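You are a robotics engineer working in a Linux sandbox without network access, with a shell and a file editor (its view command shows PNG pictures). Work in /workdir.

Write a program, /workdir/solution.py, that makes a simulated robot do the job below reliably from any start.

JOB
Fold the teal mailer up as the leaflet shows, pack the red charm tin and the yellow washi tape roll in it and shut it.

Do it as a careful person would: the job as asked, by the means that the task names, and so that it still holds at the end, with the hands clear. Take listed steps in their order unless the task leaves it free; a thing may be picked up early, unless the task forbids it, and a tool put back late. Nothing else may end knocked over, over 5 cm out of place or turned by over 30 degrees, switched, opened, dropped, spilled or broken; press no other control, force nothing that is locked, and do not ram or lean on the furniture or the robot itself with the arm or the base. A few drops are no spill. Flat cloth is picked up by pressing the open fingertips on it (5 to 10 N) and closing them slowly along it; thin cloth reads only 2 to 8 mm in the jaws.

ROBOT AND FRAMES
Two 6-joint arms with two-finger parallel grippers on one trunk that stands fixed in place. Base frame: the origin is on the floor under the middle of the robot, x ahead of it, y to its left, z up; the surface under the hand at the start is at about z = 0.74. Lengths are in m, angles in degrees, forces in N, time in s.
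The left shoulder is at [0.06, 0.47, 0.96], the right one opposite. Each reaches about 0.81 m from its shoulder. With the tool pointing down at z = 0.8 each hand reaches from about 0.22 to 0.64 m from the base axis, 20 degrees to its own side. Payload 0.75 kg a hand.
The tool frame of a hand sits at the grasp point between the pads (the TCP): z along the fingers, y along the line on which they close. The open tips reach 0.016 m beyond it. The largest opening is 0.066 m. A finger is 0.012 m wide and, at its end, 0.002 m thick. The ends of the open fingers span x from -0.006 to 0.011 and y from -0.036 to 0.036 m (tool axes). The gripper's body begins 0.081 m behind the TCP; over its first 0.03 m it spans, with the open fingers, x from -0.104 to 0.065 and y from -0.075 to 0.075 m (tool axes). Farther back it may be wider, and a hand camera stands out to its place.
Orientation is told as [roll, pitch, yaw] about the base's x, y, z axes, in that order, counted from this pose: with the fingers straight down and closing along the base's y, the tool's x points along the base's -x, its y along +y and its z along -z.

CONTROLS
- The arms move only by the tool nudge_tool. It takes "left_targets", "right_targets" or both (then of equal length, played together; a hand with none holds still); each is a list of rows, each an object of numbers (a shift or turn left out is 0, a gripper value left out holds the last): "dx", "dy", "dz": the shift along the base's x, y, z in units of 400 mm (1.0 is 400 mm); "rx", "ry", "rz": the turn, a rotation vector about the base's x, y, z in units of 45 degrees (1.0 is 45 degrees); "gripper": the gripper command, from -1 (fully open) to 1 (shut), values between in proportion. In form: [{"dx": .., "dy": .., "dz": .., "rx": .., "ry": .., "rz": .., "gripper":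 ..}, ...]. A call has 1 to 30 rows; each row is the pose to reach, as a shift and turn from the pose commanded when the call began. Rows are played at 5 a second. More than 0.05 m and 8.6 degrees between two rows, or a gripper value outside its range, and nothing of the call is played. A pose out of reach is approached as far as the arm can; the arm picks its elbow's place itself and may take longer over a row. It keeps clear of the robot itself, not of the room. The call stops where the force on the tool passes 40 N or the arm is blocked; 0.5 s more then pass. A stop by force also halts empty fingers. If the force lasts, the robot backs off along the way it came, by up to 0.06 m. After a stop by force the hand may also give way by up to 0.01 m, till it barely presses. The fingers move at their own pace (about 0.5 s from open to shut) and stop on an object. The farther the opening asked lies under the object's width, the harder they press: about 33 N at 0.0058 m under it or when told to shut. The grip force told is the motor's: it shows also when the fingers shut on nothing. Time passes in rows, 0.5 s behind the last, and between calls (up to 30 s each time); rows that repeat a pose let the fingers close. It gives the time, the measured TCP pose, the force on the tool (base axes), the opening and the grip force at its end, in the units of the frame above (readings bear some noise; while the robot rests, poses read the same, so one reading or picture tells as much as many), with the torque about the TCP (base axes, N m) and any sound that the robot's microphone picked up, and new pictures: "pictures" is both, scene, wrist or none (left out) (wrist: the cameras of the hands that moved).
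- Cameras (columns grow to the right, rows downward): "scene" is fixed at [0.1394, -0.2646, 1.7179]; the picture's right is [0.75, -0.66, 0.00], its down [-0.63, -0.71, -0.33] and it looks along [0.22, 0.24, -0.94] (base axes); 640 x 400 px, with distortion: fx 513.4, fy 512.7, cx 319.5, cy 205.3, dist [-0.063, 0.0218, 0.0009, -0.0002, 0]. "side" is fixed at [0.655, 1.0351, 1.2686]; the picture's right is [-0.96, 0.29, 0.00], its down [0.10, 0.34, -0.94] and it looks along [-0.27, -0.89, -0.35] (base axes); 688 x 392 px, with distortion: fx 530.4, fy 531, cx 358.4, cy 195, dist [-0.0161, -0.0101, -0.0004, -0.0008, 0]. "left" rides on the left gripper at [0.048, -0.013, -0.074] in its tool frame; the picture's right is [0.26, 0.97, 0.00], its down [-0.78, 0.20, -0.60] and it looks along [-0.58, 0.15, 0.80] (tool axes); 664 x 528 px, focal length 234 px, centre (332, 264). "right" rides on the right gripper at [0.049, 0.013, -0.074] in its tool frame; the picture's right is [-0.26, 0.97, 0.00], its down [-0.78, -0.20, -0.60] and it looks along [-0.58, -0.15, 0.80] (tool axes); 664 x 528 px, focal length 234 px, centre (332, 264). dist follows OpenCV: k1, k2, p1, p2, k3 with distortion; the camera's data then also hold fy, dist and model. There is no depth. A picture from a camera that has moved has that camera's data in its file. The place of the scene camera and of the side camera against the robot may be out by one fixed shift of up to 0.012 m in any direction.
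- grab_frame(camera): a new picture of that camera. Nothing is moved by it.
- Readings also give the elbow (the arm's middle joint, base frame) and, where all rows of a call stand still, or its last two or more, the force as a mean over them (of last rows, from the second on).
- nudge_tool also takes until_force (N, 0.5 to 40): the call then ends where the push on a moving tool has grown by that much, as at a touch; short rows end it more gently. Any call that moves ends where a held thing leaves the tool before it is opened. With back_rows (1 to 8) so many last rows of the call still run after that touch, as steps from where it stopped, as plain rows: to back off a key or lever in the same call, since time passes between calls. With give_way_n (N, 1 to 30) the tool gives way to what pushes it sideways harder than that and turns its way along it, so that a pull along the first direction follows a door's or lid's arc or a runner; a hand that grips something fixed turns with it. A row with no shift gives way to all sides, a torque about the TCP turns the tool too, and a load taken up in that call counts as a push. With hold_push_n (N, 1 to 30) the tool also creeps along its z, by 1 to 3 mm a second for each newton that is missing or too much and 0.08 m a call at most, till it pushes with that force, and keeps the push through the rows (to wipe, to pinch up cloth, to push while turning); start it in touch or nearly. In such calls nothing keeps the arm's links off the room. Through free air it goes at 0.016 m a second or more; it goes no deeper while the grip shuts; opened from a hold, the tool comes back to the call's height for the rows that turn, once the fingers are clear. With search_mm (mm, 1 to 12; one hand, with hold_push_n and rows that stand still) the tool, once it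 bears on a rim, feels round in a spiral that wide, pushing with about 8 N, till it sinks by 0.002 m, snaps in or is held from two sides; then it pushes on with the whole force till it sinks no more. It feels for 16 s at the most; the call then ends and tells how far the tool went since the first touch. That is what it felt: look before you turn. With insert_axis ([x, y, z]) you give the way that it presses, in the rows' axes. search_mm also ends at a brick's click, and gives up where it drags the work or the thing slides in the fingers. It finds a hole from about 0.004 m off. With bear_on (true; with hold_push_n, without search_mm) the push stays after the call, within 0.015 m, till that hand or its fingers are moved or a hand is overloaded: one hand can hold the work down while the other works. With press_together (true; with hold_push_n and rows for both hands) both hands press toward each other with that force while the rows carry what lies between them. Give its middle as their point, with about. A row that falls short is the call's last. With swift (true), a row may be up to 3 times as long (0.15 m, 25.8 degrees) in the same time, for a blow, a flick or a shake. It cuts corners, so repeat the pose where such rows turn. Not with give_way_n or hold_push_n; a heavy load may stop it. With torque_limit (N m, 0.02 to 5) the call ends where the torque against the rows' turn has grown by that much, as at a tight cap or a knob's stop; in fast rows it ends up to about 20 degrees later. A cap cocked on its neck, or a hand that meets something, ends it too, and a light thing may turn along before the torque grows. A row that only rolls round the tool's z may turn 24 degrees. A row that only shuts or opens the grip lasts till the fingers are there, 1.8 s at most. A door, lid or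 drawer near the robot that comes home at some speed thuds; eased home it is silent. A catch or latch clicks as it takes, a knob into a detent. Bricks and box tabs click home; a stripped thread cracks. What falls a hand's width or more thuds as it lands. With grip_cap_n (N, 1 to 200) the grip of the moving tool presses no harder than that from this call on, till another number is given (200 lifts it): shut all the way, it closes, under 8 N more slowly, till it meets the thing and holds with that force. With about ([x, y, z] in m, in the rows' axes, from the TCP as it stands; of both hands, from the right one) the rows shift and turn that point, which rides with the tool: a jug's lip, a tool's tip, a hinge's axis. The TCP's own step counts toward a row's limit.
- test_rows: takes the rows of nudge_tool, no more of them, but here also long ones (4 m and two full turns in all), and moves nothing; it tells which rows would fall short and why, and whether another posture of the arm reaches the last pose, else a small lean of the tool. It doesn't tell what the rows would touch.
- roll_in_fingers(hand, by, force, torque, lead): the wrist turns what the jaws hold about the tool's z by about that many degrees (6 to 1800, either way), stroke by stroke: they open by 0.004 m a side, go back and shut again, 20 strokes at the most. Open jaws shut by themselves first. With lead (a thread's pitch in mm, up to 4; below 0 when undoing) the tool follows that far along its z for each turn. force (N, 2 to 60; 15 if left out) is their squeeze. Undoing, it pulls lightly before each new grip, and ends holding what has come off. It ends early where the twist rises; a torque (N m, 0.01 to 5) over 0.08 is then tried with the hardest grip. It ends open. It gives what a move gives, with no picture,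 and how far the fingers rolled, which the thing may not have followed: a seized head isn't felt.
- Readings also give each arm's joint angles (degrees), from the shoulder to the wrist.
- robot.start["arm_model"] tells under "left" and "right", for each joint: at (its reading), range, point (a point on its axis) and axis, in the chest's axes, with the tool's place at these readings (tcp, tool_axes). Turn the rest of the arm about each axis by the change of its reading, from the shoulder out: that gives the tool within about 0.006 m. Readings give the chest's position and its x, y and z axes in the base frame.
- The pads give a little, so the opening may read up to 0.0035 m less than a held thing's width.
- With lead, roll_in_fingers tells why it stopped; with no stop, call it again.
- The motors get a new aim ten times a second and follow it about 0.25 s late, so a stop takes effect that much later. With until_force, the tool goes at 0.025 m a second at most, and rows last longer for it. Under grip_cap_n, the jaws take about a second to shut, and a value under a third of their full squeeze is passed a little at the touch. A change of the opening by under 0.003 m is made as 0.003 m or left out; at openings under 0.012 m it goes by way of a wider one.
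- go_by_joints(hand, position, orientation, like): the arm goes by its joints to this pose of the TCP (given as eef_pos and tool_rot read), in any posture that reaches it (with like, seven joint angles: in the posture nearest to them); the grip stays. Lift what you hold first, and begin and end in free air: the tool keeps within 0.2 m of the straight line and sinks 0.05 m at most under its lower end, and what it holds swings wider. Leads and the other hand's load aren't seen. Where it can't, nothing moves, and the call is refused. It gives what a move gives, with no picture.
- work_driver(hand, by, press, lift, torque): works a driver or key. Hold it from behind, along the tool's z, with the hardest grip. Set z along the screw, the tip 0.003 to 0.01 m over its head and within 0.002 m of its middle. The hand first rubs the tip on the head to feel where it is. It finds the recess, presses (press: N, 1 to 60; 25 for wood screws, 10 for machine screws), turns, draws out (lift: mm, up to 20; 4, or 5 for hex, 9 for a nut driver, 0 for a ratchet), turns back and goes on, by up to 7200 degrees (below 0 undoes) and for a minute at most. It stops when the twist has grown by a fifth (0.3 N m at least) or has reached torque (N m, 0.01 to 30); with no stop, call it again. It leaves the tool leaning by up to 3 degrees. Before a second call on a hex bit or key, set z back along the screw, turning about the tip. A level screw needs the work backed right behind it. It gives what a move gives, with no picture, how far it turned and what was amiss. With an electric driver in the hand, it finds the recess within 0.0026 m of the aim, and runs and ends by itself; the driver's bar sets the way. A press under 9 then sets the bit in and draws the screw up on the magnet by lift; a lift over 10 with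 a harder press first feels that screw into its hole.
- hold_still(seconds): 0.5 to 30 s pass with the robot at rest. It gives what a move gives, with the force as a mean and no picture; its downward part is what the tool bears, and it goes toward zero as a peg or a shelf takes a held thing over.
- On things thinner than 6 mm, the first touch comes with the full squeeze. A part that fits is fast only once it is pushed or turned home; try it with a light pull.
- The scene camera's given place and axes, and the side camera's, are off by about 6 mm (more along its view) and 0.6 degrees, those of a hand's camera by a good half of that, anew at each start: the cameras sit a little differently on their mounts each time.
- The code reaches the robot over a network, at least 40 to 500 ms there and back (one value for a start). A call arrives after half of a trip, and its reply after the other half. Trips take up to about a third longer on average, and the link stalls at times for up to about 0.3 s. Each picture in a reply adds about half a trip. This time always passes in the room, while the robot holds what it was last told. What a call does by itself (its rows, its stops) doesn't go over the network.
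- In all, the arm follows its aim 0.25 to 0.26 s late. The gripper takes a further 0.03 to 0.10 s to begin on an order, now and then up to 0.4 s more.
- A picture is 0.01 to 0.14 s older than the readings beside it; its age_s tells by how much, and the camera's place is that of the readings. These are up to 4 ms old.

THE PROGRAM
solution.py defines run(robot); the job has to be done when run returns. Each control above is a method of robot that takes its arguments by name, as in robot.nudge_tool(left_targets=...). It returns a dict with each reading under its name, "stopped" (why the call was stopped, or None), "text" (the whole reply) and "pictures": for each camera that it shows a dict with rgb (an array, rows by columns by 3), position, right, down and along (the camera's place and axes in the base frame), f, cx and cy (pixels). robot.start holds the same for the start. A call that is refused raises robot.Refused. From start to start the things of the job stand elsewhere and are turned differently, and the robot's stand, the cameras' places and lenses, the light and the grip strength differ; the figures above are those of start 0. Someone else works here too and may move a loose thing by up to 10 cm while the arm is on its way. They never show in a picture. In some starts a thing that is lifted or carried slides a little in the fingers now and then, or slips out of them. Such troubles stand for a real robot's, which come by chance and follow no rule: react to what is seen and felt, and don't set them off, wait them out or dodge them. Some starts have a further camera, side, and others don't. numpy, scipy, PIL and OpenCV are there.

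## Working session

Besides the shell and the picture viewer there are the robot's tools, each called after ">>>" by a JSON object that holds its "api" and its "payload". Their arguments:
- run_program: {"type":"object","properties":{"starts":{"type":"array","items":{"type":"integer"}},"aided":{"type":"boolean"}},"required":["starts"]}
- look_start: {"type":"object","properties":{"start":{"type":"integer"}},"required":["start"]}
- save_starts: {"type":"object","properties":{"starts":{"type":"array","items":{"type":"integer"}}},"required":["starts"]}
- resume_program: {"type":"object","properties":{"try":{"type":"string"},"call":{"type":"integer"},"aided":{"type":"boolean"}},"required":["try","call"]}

Start 0 reads:
clock: 0.0
left_eef_pos: [0.3364, 0.106, 0.9892]
left_tool_rot: [0.8, 0.5, -0.2]
left_wrist_force: [0.4, 0.0, 0.8]
left_moment: [0.06, 0.05, -0.04]
left_width: 0.066
left_grasp_force: 0.0
left_joint angles: [52.8, 20.8, 0.0, 75.1, 0.0, 85.2, 52.5]
left_elbow: [0.1579, 0.3409, 1.2189]
right_eef_pos: [0.358, -0.214, 1.0149]
right_tool_rot: [-0.4, 0.6, 0.2]
right_wrist_force: [-1.0, 0.5, -0.2]
right_moment: [-0.01, -0.05, -0.02]
right_width: 0.066
right_grasp_force: 0.0
right_joint angles: [40.6, 7.3, 0.0, 89.4, 0.1, 84.0, 40.3]
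right_elbow: [0.1338, -0.407, 1.2502]
chest position: [0.0001, 0.0001, 0.9599]
chest axes: [[1.0, 0.0004, 0.0], [-0.0004, 1.0, 0.0], [0.0, 0.0, 1.0]]
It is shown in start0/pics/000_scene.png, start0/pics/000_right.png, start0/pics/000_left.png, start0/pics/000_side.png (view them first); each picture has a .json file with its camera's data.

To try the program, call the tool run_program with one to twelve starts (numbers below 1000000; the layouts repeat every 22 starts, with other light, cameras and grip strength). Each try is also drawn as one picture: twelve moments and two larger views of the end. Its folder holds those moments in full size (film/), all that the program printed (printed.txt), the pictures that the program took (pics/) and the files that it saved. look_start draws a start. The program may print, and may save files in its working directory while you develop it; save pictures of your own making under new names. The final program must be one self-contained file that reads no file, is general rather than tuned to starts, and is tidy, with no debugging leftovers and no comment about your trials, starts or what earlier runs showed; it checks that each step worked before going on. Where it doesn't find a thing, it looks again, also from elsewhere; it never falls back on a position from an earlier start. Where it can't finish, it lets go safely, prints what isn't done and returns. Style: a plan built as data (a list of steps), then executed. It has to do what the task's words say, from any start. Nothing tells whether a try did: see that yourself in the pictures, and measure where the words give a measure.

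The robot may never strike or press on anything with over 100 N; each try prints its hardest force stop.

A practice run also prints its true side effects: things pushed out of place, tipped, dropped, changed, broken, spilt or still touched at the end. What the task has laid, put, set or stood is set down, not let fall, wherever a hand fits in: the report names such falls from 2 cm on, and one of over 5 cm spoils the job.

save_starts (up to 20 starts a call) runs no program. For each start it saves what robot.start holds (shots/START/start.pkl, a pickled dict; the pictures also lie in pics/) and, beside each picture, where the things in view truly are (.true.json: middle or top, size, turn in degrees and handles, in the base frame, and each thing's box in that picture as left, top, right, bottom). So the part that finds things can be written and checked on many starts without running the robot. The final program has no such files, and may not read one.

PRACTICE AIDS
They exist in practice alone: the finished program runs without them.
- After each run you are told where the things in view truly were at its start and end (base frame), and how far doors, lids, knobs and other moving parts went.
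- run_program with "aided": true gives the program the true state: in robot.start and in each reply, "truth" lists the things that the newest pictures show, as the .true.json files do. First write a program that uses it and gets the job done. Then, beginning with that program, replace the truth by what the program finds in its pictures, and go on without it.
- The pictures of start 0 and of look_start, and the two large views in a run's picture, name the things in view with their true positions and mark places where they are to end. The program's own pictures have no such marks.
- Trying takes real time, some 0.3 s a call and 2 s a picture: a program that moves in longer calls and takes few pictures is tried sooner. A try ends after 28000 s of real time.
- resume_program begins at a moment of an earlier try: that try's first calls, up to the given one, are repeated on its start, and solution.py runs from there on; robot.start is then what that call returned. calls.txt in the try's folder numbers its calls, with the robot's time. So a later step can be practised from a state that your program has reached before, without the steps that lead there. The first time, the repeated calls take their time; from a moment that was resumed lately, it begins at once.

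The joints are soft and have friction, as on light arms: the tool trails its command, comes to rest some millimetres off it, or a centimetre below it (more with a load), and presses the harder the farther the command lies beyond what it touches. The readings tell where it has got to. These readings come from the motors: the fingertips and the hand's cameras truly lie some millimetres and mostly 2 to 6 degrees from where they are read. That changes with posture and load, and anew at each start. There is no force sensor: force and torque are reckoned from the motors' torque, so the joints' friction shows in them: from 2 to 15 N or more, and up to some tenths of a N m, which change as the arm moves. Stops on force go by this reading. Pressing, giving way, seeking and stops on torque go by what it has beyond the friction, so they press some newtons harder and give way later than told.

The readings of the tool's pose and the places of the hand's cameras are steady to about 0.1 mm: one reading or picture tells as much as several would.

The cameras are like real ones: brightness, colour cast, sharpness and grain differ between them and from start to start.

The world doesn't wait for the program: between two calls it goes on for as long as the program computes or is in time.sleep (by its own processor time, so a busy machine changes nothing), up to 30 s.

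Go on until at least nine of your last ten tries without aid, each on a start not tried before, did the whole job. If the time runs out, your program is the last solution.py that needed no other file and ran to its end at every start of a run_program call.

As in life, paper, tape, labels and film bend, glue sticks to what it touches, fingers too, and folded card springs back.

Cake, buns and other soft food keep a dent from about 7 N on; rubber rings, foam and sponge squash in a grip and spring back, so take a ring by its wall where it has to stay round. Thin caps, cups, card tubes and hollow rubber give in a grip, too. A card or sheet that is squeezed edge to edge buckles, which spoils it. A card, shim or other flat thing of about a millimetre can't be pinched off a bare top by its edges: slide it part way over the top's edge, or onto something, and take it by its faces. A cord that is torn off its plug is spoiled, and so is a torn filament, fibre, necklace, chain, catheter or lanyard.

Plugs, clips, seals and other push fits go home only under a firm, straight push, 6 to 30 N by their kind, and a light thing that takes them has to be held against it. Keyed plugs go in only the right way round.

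```bash
cd /workdir; ls -laR . | head -60; cat start0/pics/*.json; nproc; free -g; python3 -V
```

```text
.:
total 16
drwxr-xr-x  4 agent agent 4096 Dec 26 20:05 .
drwxr-xr-x 22 root  root  4096 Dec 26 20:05 ..
drwxr-xr-x  2 agent agent 4096 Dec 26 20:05 pics
drwxr-xr-x  3 agent agent 4096 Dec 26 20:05 start0

./pics:
total 8
drwxr-xr-x 2 agent agent 4096 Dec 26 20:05 .
drwxr-xr-x 4 agent agent 4096 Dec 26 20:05 ..

./start0:
total 12
drwxr-xr-x 3 agent agent 4096 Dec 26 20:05 .
drwxr-xr-x 4 agent agent 4096 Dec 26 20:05 ..
drwxr-xr-x 2 agent agent 4096 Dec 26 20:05 pics

./start0/pics:
total 1700
drwxr-xr-x 2 agent agent   4096 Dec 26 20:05 .
drwxr-xr-x 3 agent agent   4096 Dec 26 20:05 ..
-rw-r--r-- 1 agent agent    197 Jan  1  1970 000_left.json
-rw-r--r-- 1 agent agent 429723 Jan  1  1970 000_left.png
-rw-r--r-- 1 agent agent    199 Jan  1  1970 000_right.json
-rw-r--r-- 1 agent agent 498475 Jan  1  1970 000_right.png
-rw-r--r-- 1 agent agent    275 Jan  1  1970 000_scene.json
-rw-r--r-- 1 agent agent 352124 Jan  1  1970 000_scene.png
-rw-r--r-- 1 agent agent    277 Jan  1  1970 000_side.json
-rw-r--r-- 1 agent agent 433917 Jan  1  1970 000_side.png
{"position": [0.2886, 0.0924, 1.0633], "right": [-0.252, 0.9676, 0.0169], "down": [0.7823, 0.1934, 0.5922], "along": [0.5697, 0.1625, -0.8056], "f": 234.4, "cx": 332.0, "cy": 264.0, "age_s": 0.109}{"position": [0.3096, -0.2005, 1.0893], "right": [0.2523, 0.9676, -0.0095], "down": [0.7833, -0.1985, 0.5892], "along": [0.5682, -0.156, -0.808], "f": 234.4, "cx": 332.0, "cy": 264.0, "age_s": 0.101}{"position": [0.1394, -0.2646, 1.7179], "right": [0.747, -0.6648, 0.0], "down": [-0.628, -0.7058, -0.3278], "along": [0.2179, 0.2449, -0.9447], "f": 513.4, "cx": 319.5, "cy": 205.3, "fy": 512.7, "dist": [-0.063, 0.0218, 0.0009, -0.0002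, 0], "model": "radial", "age_s": 0.107}{"position": [0.655, 1.0351, 1.2686], "right": [-0.9562, 0.2927, 0.0], "down": [0.1033, 0.3375, -0.9356], "along": [-0.2739, -0.8946, -0.353], "f": 530.4, "cx": 358.4, "cy": 195.0, "fy": 531.0, "dist": [-0.0161, -0.0101, -0.0004, -0.0008, 0], "model": "radial", "age_s": 0.112}2
               total        used        free      shared  buff/cache   available
Mem:               3           0           3           0           0           3
Swap:              0           0           0
Python 3.13.15
```

View /workdir/start0/pics/000_scene.png

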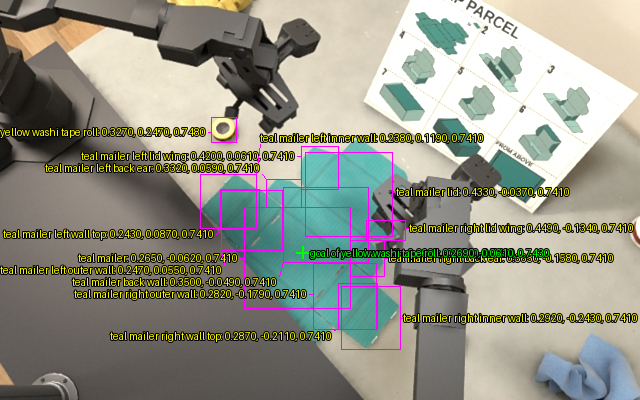

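View /workdir/start0/pics/000_right.png

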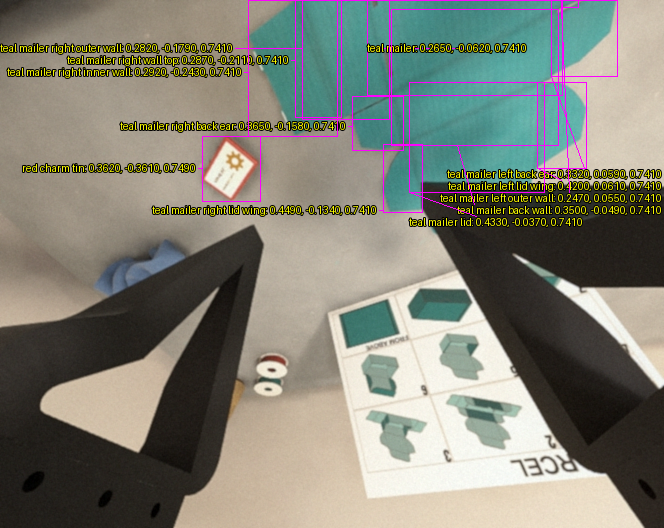

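View /workdir/start0/pics/000_left.png

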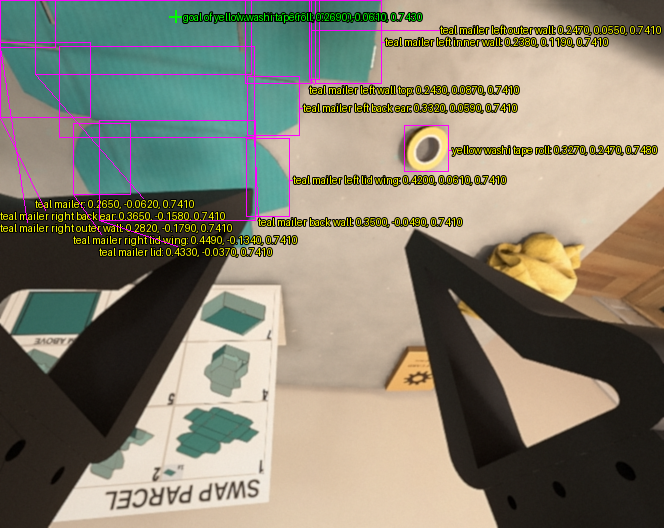

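View /workdir/start0/pics/000_side.png

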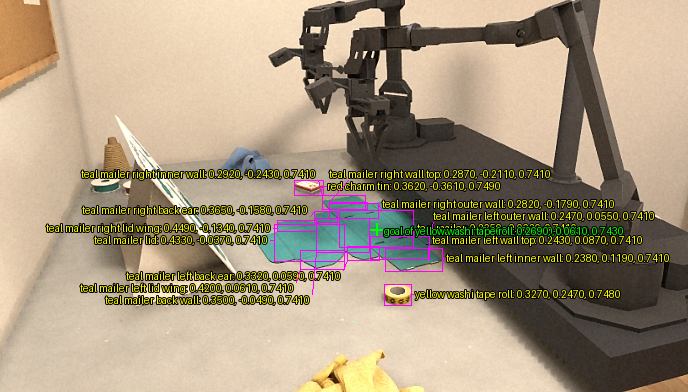

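>>> {"api": "save_starts", "payload": {"starts": [0,1,2,3,4,5,6,7,8,9,10,11,12,13,14,15,16,17,18,19]}}

```text
shots/0: start.pkl, pics/000_scene.true.json, pics/000_right.true.json, pics/000_left.true.json, pics/000_side.true.json
shots/1: start.pkl, pics/000_scene.true.json, pics/000_right.true.json, pics/000_left.true.json, pics/000_side.true.json
shots/2: start.pkl, pics/000_scene.true.json, pics/000_right.true.json, pics/000_left.true.json, pics/000_side.true.json
shots/3: start.pkl, pics/000_scene.true.json, pics/000_right.true.json, pics/000_left.true.json, pics/000_side.true.json
shots/4: start.pkl, pics/000_scene.true.json, pics/000_right.true.json, pics/000_left.true.json, pics/000_side.true.json
shots/5: start.pkl, pics/000_scene.true.json, pics/000_right.true.json, pics/000_left.true.json, pics/000_side.true.json
shots/6: start.pkl, pics/000_scene.true.json, pics/000_right.true.json, pics/000_left.true.json, pics/000_side.true.json
shots/7: start.pkl, pics/000_scene.true.json, pics/000_right.true.json, pics/000_left.true.json, pics/000_side.true.json
shots/8: start.pkl, pics/000_scene.true.json, pics/000_right.true.json, pics/000_left.true.json, pics/000_side.true.json
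shots/9: start.pkl, pics/000_scene.true.json, pics/000_right.true.json, pics/000_left.true.json, pics/000_side.true.json
shots/10: start.pkl, pics/000_scene.true.json, pics/000_right.true.json, pics/000_left.true.json, pics/000_side.true.json
shots/11: start.pkl, pics/000_scene.true.json, pics/000_right.true.json, pics/000_left.true.json, pics/000_side.true.json
shots/12: start.pkl, pics/000_scene.true.json, pics/000_right.true.json, pics/000_left.true.json, pics/000_side.true.json
shots/13: start.pkl, pics/000_scene.true.json, pics/000_right.true.json, pics/000_left.true.json, pics/000_side.true.json
shots/14: start.pkl, pics/000_scene.true.json, pics/000_right.true.json, pics/000_left.true.json, pics/000_side.true.json
shots/15: start.pkl, pics/000_scene.true.json, pics/000_right.true.json, pics/000_left.true.json, pics/000_side.true.json
shots/16: start.pkl, pics/000_scene.true.json, pics/000_right.true.json, pics/000_left.true.json, pics/000_side.true.json
shots/17: start.pkl, pics/000_scene.true.json, pics/000_right.true.json, pics/000_left.true.json, pics/000_side.true.json
shots/18: start.pkl, pics/000_scene.true.json, pics/000_right.true.json, pics/000_left.true.json, pics/000_side.true.json
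shots/19: start.pkl, pics/000_scene.true.json, pics/000_right.true.json, pics/000_left.true.json, pics/000_side.true.json
```

>>> {"api": "save_starts", "payload": {"starts": [20,21]}}

```text
shots/20: start.pkl, pics/000_scene.true.json, pics/000_right.true.json, pics/000_left.true.json, pics/000_side.true.json
shots/21: start.pkl, pics/000_scene.true.json, pics/000_right.true.json, pics/000_left.true.json, pics/000_side.true.json
```

```bash
cd /workdir; ls shots/0/pics; cat shots/0/pics/000_scene.true.json | python3 -m json.tool --compact | head -c 9000; echo; python3 -c "
import pickle
d=pickle.load(open('shots/0/start.pkl','rb'))
for k,v in d.items():
    if k=='pictures':
        for c,p in v.items(): print(c,{a:(b.shape if a=='rgb' else b) for a,b in p.items()})
    else: print(k,repr(v))
"; pip list 2>/dev/null
```

```text
000_left.json
000_left.png
000_left.true.json
000_right.json
000_right.png
000_right.true.json
000_scene.json
000_scene.png
000_scene.true.json
000_side.json
000_side.png
000_side.true.json
{"time_s":0.0,"things":[{"name":"teal mailer","centre":[0.265,-0.062,0.741],"size":[0.176,0.113,0.003],"yaw":-81.0,"tilt":0,"foot_top_z":[0.74,0.743],"box":[244,207,350,308]},{"name":"red charm tin","centre":[0.362,-0.361,0.749],"size":[0.072,0.048,0.018],"yaw":-57.0,"tilt":0,"foot_top_z":[0.74,0.758]},{"name":"teal mailer inside","top":[0.269,-0.061,0.743],"size":[0.132,0.086],"yaw":-81.0},{"name":"yellow washi tape roll","centre":[0.327,0.247,0.748],"size":[0.049,0.049,0.016],"yaw":-96.0,"tilt":0,"foot_top_z":[0.74,0.756],"box":[211,117,236,142]},{"name":"teal mailer left back ear","centre":[0.332,0.059,0.741],"handles":[[0.326,0.078,0.741]],"moves":"turns","axis":[0.99,0.15,0.0],"pivot":[0.338,0.035,0.741],"now":0.0,"shut_open":[90.0,0.0],"box":[266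,179,301,207]},{"name":"teal mailer left lid wing","centre":[0.42,0.061,0.741],"handles":[[0.428,0.083,0.741]],"moves":"turns","axis":[0.99,0.15,0.0],"pivot":[0.42,0.039,0.741],"now":0.0,"shut_open":[90.0,0.0],"box":[301,146,338,189]},{"name":"teal mailer left wall top","centre":[0.243,0.087,0.741],"moves":"turns","axis":[0.99,0.15,0.0],"pivot":[0.243,0.084,0.741],"now":0.0,"shut_open":[90.0,0.0],"box":[220,189,259,229]},{"name":"teal mailer left inner wall","centre":[0.238,0.119,0.741],"handles":[[0.235,0.14,0.741]],"moves":"turns","axis":[0.99,0.15,0.0],"pivot":[0.242,0.09,0.741],"now":0.0,"shut_open":[90.0,0.0],"box":[200,174,256,228]},{"name":"teal mailer left outer wall","centre":[0.247,0.055,0.741],"moves":"turns","axis":[0.99,0.15,0.0],"pivot":[0.252,0.025,0.741],"now":-0.0,"shut_open":[90.0,0.0],"box":[221,190,282,250]},{"name":"teal mailer right back ear","centre":[0.365,-0.158,0.741],"handles":[[0.364,-0.178,0.741]],"moves":"turns","axis":[-0.99,-0.15,0.0],"pivot":[0.363,-0.133,0.741],"now":0.0,"shut_open":[90.0,0.0],"box":[350,240,384,276]},{"name":"teal mailer right wall top","centre":[0.287,-0.211,0.741],"moves":"turns","axis":[-0.99,-0.15,0.0],"pivot":[0.287,-0.208,0.741],"now":0.0,"shut_open":[90.0,0.0],"box":[338,283,377,329]},{"name":"teal mailer right inner wall","centre":[0.292,-0.243,0.741],"handles":[[0.295,-0.264,0.741]],"moves":"turns","axis":[-0.99,-0.15,0.0],"pivot":[0.288,-0.214,0.741],"now":0.0,"shut_open":[90.0,0.0],"box":[341,286,400,349]},{"name":"teal mailer right outer wall","centre":[0.282,-0.179,0.741],"moves":"turns","axis":[-0.99,-0.15,0.0],"pivot":[0.278,-0.149,0.741],"now":-0.0,"shut_open":[90.0,0.0],"box":[313,263,376,329]},{"name":"teal mailer back wall","centre":[0.35,-0.049,0.741],"moves":"turns","axis":[0.15,-0.99,0.0],"pivot":[0.321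,-0.054,0.741],"now":-0.0,"shut_open":[90.0,0.0],"box":[283,187,368,262]},{"name":"teal mailer right lid wing","centre":[0.449,-0.134,0.741],"handles":[[0.463,-0.153,0.741]],"moves":"turns","axis":[-0.99,-0.15,0.0],"pivot":[0.443,-0.113,0.741],"now":0.0,"shut_open":[90.0,0.0],"box":[366,220,405,240]},{"name":"teal mailer lid","centre":[0.433,-0.037,0.741],"moves":"turns","axis":[0.15,-0.99,0.0],"pivot":[0.379,-0.045,0.741],"now":-0.0,"shut_open":[90.0,0.0],"box":[305,152,392,236]}]}

stopped None
text 'clock: 0.0\nleft_eef_pos: [0.3364, 0.106, 0.9892]\nleft_tool_rot: [0.8, 0.5, -0.2]\nleft_wrist_force: [0.4, 0.0, 0.8]\nleft_moment: [0.06, 0.05, -0.04]\nleft_width: 0.066\nleft_grasp_force: 0.0\nleft_joint angles: [52.8, 20.8, 0.0, 75.1, 0.0, 85.2, 52.5]\nleft_elbow: [0.1579, 0.3409, 1.2189]\nright_eef_pos: [0.358, -0.214, 1.0149]\nright_tool_rot: [-0.4, 0.6, 0.2]\nright_wrist_force: [-1.0, 0.5, -0.2]\nright_moment: [-0.01, -0.05, -0.02]\nright_width: 0.066\nright_grasp_force: 0.0\nright_joint angles: [40.6, 7.3, 0.0, 89.4, 0.1, 84.0, 40.3]\nright_elbow: [0.1338, -0.407, 1.2502]\nchest position: [0.0001, 0.0001, 0.9599]\nchest axes: [[1.0, 0.0004, 0.0], [-0.0004, 1.0, 0.0], [0.0, 0.0, 1.0]]'
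clock 0.0
left_eef_pos [0.3364, 0.106, 0.9892]
left_tool_rot [0.8, 0.5, -0.2]
left_wrist_force [0.4, 0.0, 0.8]
left_moment [0.06, 0.05, -0.04]
left_width 0.066
left_grasp_force 0.0
left_joint angles [52.8, 20.8, 0.0, 75.1, 0.0, 85.2, 52.5]
left_elbow [0.1579, 0.3409, 1.2189]
right_eef_pos [0.358, -0.214, 1.0149]
right_tool_rot [-0.4, 0.6, 0.2]
right_wrist_force [-1.0, 0.5, -0.2]
right_moment [-0.01, -0.05, -0.02]
right_width 0.066
right_grasp_force 0.0
right_joint angles [40.6, 7.3, 0.0, 89.4, 0.1, 84.0, 40.3]
right_elbow [0.1338, -0.407, 1.2502]
chest position [0.0001, 0.0001, 0.9599]
chest axes [[1.0, 0.0004, 0.0], [-0.0004, 1.0, 0.0], [0.0, 0.0, 1.0]]
scene {'position': array([ 0.1394, -0.2646,  1.7179]), 'right': array([ 0.747 , -0.6648,  0.    ]), 'down': array([-0.628 , -0.7058, -0.3278]), 'along': array([ 0.2179,  0.2449, -0.9447]), 'f': 513.4, 'cx': 319.5, 'cy': 205.3, 'fy': 512.7, 'dist': array([-0.063 ,  0.0218,  0.0009, -0.0002,  0.    ]), 'model': 'radial', 'age_s': 0.107, 'rgb': (400, 640, 3)}
right {'position': array([ 0.3096, -0.2005,  1.0893]), 'right': array([ 0.2523,  0.9676, -0.0095]), 'down': array([ 0.7833, -0.1985,  0.5892]), 'along': array([ 0.5682, -0.156 , -0.808 ]), 'f': 234.4, 'cx': 332.0, 'cy': 264.0, 'age_s': 0.101, 'rgb': (528, 664, 3)}
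left {'position': array([0.2886, 0.0924, 1.0633]), 'right': array([-0.252 ,  0.9676,  0.0169]), 'down': array([0.7823, 0.1934, 0.5922]), 'along': array([ 0.5697,  0.1625, -0.8056]), 'f': 234.4, 'cx': 332.0, 'cy': 264.0, 'age_s': 0.109, 'rgb': (528, 664, 3)}
side {'position': array([0.655 , 1.0351, 1.2686]), 'right': array([-0.9562,  0.2927,  0.    ]), 'down': array([ 0.1033,  0.3375, -0.9356]), 'along': array([-0.2739, -0.8946, -0.353 ]), 'f': 530.4, 'cx': 358.4, 'cy': 195.0, 'fy': 531.0, 'dist': array([-0.0161, -0.0101, -0.0004, -0.0008,  0.    ]), 'model': 'radial', 'age_s': 0.112, 'rgb': (392, 688, 3)}
arm_model {'left': {'at': [52.82, 20.77, 0.0, 75.07, -0.05, 85.16, 52.54], 'range': [[-175.0, 175.0], [-104.0, 70.0], [0.0, 0.0], [2.0, 178.0], [-175.0, 175.0], [-105.0, 126.0], [-175.0, 175.0]], 'point': [[0.06, 0.47, -0.048], [0.06, 0.47, 0.0], [0.06, 0.47, 0.0], [0.1579, 0.3409, 0.2594], [0.2781, 0.1823, 0.2391], [0.3383, 0.1031, 0.2289], [0.3372, 0.1046, 0.1242]], 'axis': [[0.0, 0.0, -1.0], [0.7968, 0.6043, 0.0], [0.0, 0.0, 0.0], [0.7968, 0.6043, 0.0], [-0.6011, 0.7927, 0.1017], [0.7968, 0.6042, 0.0008], [0.0099, -0.0144, 0.9998]], 'slides': [False, False, False, False, False, False, False], 'tcp': [0.3364, 0.106, 0.0292], 'tool_axes': [[-1.0, 0.0042, 0.0091], [0.0043, 0.9999, 0.0143], [-0.0091, 0.0144, -0.9999]]}, 'right': {'at': [40.59, 7.34, 0.0, 89.42, 0.11, 84.03, 40.34], 'range': [[-175.0, 175.0], [-104.0, 70.0], [0.0, 0.0], [2.0, 178.0], [-175.0, 175.0], [-105.0, 126.0], [-175.0, 175.0]], 'point': [[0.06, -0.47, -0.048], [0.06, -0.47, 0.0], [0.06, -0.47, 0.0], [0.134, -0.4066, 0.2899], [0.2848, -0.2774, 0.2664], [0.3602, -0.2128, 0.2546], [0.359, -0.2136, 0.1499]], 'axis': [[0.0, 0.0, 1.0], [-0.6506, 0.7594, 0.0], [0.0, 0.0, 0.0], [-0.6506, 0.7594, 0.0], [0.7541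, 0.6461, -0.1177], [-0.6505, 0.7595, 0.0019], [-0.0117, -0.0076, -0.9999]], 'slides': [False, False, False, False, False, False, False], 'tcp': [0.3579, -0.2143, 0.0549], 'tool_axes': [[-0.9999, -0.0034, 0.011], [-0.0035, 1.0, -0.0075], [-0.0109, -0.0076, -0.9999]]}}
```

View /workdir/shots/0/pics/000_scene.png

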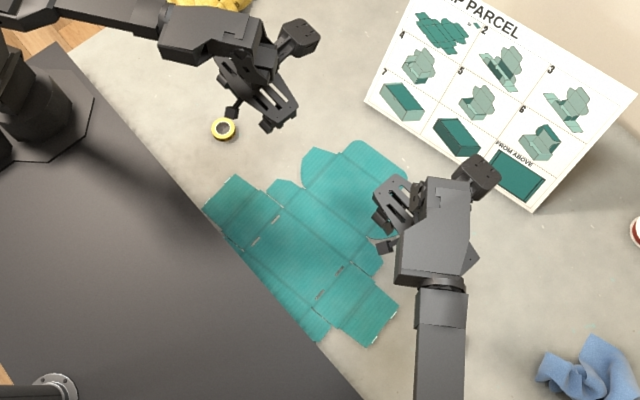

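```bash
cd /workdir; mkdir -p v; cat > mont.py <<'E'
import sys, cv2, numpy as np
def mont(files, out, cols, scale=1.0, labels=None):
    ims=[]
    for i,f in enumerate(files):
        im=cv2.imread(f) if isinstance(f,str) else f
        if im is None: im=np.zeros((100,100,3),np.uint8)
        im=cv2.resize(im,None,fx=scale,fy=scale,interpolation=cv2.INTER_AREA if scale<1 else cv2.INTER_CUBIC)
        if labels: 
            cv2.putText(im,str(labels[i]),(4,18),0,0.6,(0,0,0),3); cv2.putText(im,str(labels[i]),(4,18),0,0.6,(0,255,255),1)
        ims.append(im)
    h=max(i.shape[0] for i in ims); w=max(i.shape[1] for i in ims)
    rows=(len(ims)+cols-1)//cols
    M=np.zeros((rows*h,cols*w,3),np.uint8)
    for k,im in enumerate(ims):
        M[k//cols*h:k//cols*h+im.shape[0],k%cols*w:k%cols*w+im.shape[1]]=im
    cv2.imwrite(out,M)
if __name__=='__main__':
    out=sys.argv[1]; cols=int(sys.argv[2]); sc=float(sys.argv[3]); fs=sys.argv[4:]
    mont(fs,out,cols,sc,[f.split('/')[-1][:-4] for f in fs])
E
python3 -c "
from mont import *
mont([f'shots/{i}/pics/000_scene.png' for i in range(12)],'v/a.png',3,0.9,list(range(12)))
mont([f'shots/{i}/pics/000_scene.png' for i in range(12,22)],'v/b.png',3,0.9,list(range(12,22)))
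"
python3 -c "
import json,glob,os
for i in range(22):
    T={}
    for f in glob.glob(f'shots/{i}/pics/*.true.json'):
        for t in json.load(open(f))['things']: T[t['name']]=t
    m=T['teal mailer']; c=T.get('red charm tin',{}); w=T.get('yellow washi tape roll',{})
    sc=json.load(open(f'shots/{i}/pics/000_scene.json'))
    print(i,m['centre'],m['size'],m['yaw'],'| tin',c.get('centre'),c.get('size'),c.get('yaw'),'| tape',w.get('centre'),w.get('size'),len(T),sc['position'],os.path.exists(f'shots/{i}/pics/000_side.png'))
    if i==0: names=set(T)
    elif set(T)-names: print('   ',set(T)-names)
"
```

```text
0 [0.265, -0.062, 0.741] [0.176, 0.113, 0.003] -81.0 | tin [0.362, -0.361, 0.749] [0.072, 0.048, 0.018] -57.0 | tape [0.327, 0.247, 0.748] [0.049, 0.049, 0.016] 16 [0.1394, -0.2646, 1.7179] True
1 [0.331, -0.11, 0.741] [0.176, 0.113, 0.003] -109.0 | tin [0.384, -0.396, 0.749] [0.072, 0.048, 0.018] -102.0 | tape [0.359, 0.201, 0.748] [0.049, 0.049, 0.016] 16 [0.2654, -0.2993, 1.7628] True
    {'teal mailer front wall', 'teal mailer left front ear'}
2 [0.383, -0.106, 0.741] [0.176, 0.113, 0.003] -102.0 | tin [0.483, -0.411, 0.749] [0.072, 0.048, 0.018] -72.0 | tape [0.436, 0.234, 0.748] [0.049, 0.049, 0.016] 16 [0.318, -0.1695, 1.7486] True
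    {'teal mailer front wall', 'teal mailer left front ear', 'teal mailer right front ear'}
3 [0.296, 0.088, 0.741] [0.176, 0.113, 0.003] -108.0 | tin [0.403, -0.215, 0.749] [0.072, 0.048, 0.018] -123.0 | tape [0.453, 0.402, 0.748] [0.049, 0.049, 0.016] 16 [0.2665, 0.0696, 1.7419] True
    {'teal mailer right front ear', 'teal mailer left front ear'}
4 [0.344, 0.051, 0.741] [0.176, 0.113, 0.003] -91.0 | tin [0.48, -0.298, 0.749] [0.072, 0.048, 0.018] -87.0 | tape [0.433, 0.339, 0.748] [0.049, 0.049, 0.016] 16 [0.3395, -0.1314, 1.748] True
    {'teal mailer front wall', 'teal mailer left front ear', 'teal mailer right front ear'}
5 [0.373, 0.094, 0.741] [0.176, 0.113, 0.003] -82.0 | tin [0.394, -0.19, 0.749] [0.072, 0.048, 0.018] -86.0 | tape [0.438, 0.4, 0.748] [0.049, 0.049, 0.016] 16 [0.1773, -0.0162, 1.7515] True
    {'teal mailer front wall', 'teal mailer left front ear', 'teal mailer right front ear'}
6 [0.287, 0.017, 0.741] [0.176, 0.113, 0.003] -77.0 | tin [0.33, -0.334, 0.749] [0.072, 0.048, 0.018] -71.0 | tape [0.386, 0.318, 0.748] [0.049, 0.049, 0.016] 16 [0.0657, -0.0929, 1.7384] True
    {'teal mailer right front ear'}
7 [0.342, 0.126, 0.741] [0.176, 0.113, 0.003] -76.0 | tin [0.443, -0.246, 0.749] [0.072, 0.048, 0.018] -110.0 | tape [0.406, 0.43, 0.748] [0.049, 0.049, 0.016] 16 [0.213, -0.0669, 1.7457] True
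    {'teal mailer right front ear', 'teal mailer left front ear'}
8 [0.37, 0.025, 0.741] [0.176, 0.113, 0.003] -124.0 | tin [0.499, -0.333, 0.749] [0.072, 0.048, 0.018] -75.0 | tape [0.47, 0.308, 0.748] [0.049, 0.049, 0.016] 16 [0.3685, 0.1671, 1.7847] True
    {'teal mailer front wall', 'teal mailer left front ear', 'teal mailer right front ear'}
9 [0.344, -0.039, 0.741] [0.176, 0.113, 0.003] -98.0 | tin [0.428, -0.336, 0.749] [0.072, 0.048, 0.018] -58.0 | tape [0.489, 0.257, 0.748] [0.049, 0.049, 0.016] 16 [0.2716, -0.2748, 1.6975] True
    {'teal mailer right front ear', 'teal mailer left front ear'}
10 [0.367, 0.106, 0.741] [0.176, 0.113, 0.003] -78.0 | tin [0.417, -0.236, 0.749] [0.072, 0.048, 0.018] -77.0 | tape [0.453, 0.436, 0.748] [0.049, 0.049, 0.016] 16 [0.3076, 0.1267, 2.1437] True
    {'teal mailer front wall', 'teal mailer right front ear'}
11 [0.306, -0.002, 0.741] [0.176, 0.113, 0.003] -63.0 | tin [0.401, -0.335, 0.749] [0.072, 0.048, 0.018] -73.0 | tape [0.399, 0.307, 0.748] [0.049, 0.049, 0.016] 16 [0.2676, -0.137, 1.7777] True
    {'teal mailer front wall', 'teal mailer right front ear'}
12 [0.35, -0.04, 0.741] [0.176, 0.113, 0.003] -82.0 | tin [0.463, -0.404, 0.749] [0.072, 0.048, 0.018] -70.0 | tape [0.433, 0.264, 0.748] [0.049, 0.049, 0.016] 16 [0.2013, -0.3515, 2.0747] True
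    {'teal mailer front wall', 'teal mailer left front ear'}
13 [0.254, -0.015, 0.741] [0.176, 0.113, 0.003] -82.0 | tin [0.33, -0.334, 0.749] [0.072, 0.048, 0.018] -64.0 | tape [0.33, 0.298, 0.748] [0.049, 0.049, 0.016] 16 [0.1207, 0.1868, 1.7562] True
    {'teal mailer right front ear'}
14 [0.339, 0.015, 0.741] [0.176, 0.113, 0.003] -92.0 | tin [0.441, -0.289, 0.749] [0.072, 0.048, 0.018] -128.0 | tape [0.452, 0.327, 0.748] [0.049, 0.049, 0.016] 16 [-0.0263, 0.0184, 2.0404] True
    {'teal mailer front wall', 'teal mailer left front ear', 'teal mailer right front ear'}
15 [0.265, -0.03, 0.741] [0.176, 0.113, 0.003] -79.0 | tin [0.351, -0.346, 0.749] [0.072, 0.048, 0.018] -56.0 | tape [0.336, 0.278, 0.748] [0.049, 0.049, 0.016] 16 [0.0373, -0.2251, 1.6943] True
    {'teal mailer right front ear'}
16 [0.349, 0.088, 0.741] [0.176, 0.113, 0.003] -80.0 | tin [0.438, -0.181, 0.749] [0.072, 0.048, 0.018] -80.0 | tape [0.427, 0.418, 0.748] [0.049, 0.049, 0.016] 16 [0.0967, 0.1234, 1.7038] True
    {'teal mailer front wall', 'teal mailer right front ear'}
17 [0.31, -0.105, 0.741] [0.176, 0.113, 0.003] -86.0 | tin [0.399, -0.434, 0.749] [0.072, 0.048, 0.018] -114.0 | tape [0.414, 0.204, 0.748] [0.049, 0.049, 0.016] 16 [0.0477, -0.2382, 2.0937] True
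    {'teal mailer right front ear', 'teal mailer left front ear'}
18 [0.248, 0.009, 0.741] [0.176, 0.113, 0.003] -98.0 | tin [0.378, -0.346, 0.749] [0.072, 0.048, 0.018] -76.0 | tape [0.347, 0.338, 0.748] [0.049, 0.049, 0.016] 16 [0.1456, -0.0597, 1.7527] True
    {'teal mailer tuck flap'}
19 [0.351, 0.036, 0.741] [0.176, 0.113, 0.003] -95.0 | tin [0.399, -0.3, 0.749] [0.072, 0.048, 0.018] -104.0 | tape [0.412, 0.369, 0.748] [0.049, 0.049, 0.016] 16 [0.1677, 0.0785, 1.7799] True
    {'teal mailer front wall', 'teal mailer left front ear', 'teal mailer right front ear'}
20 [0.298, -0.004, 0.741] [0.176, 0.113, 0.003] -97.0 | tin [0.331, -0.314, 0.749] [0.072, 0.048, 0.018] -78.0 | tape [0.397, 0.328, 0.748] [0.049, 0.049, 0.016] 16 [0.0927, -0.1783, 1.7534] True
    {'teal mailer front wall', 'teal mailer left front ear', 'teal mailer right front ear'}
21 [0.249, -0.054, 0.741] [0.176, 0.113, 0.003] -106.0 | tin [0.372, -0.353, 0.749] [0.072, 0.048, 0.018] -59.0 | tape [0.368, 0.278, 0.748] [0.049, 0.049, 0.016] 16 [0.0561, -0.1541, 1.7388] True
    {'teal mailer tuck flap', 'teal mailer front wall', 'teal mailer left front ear'}
```

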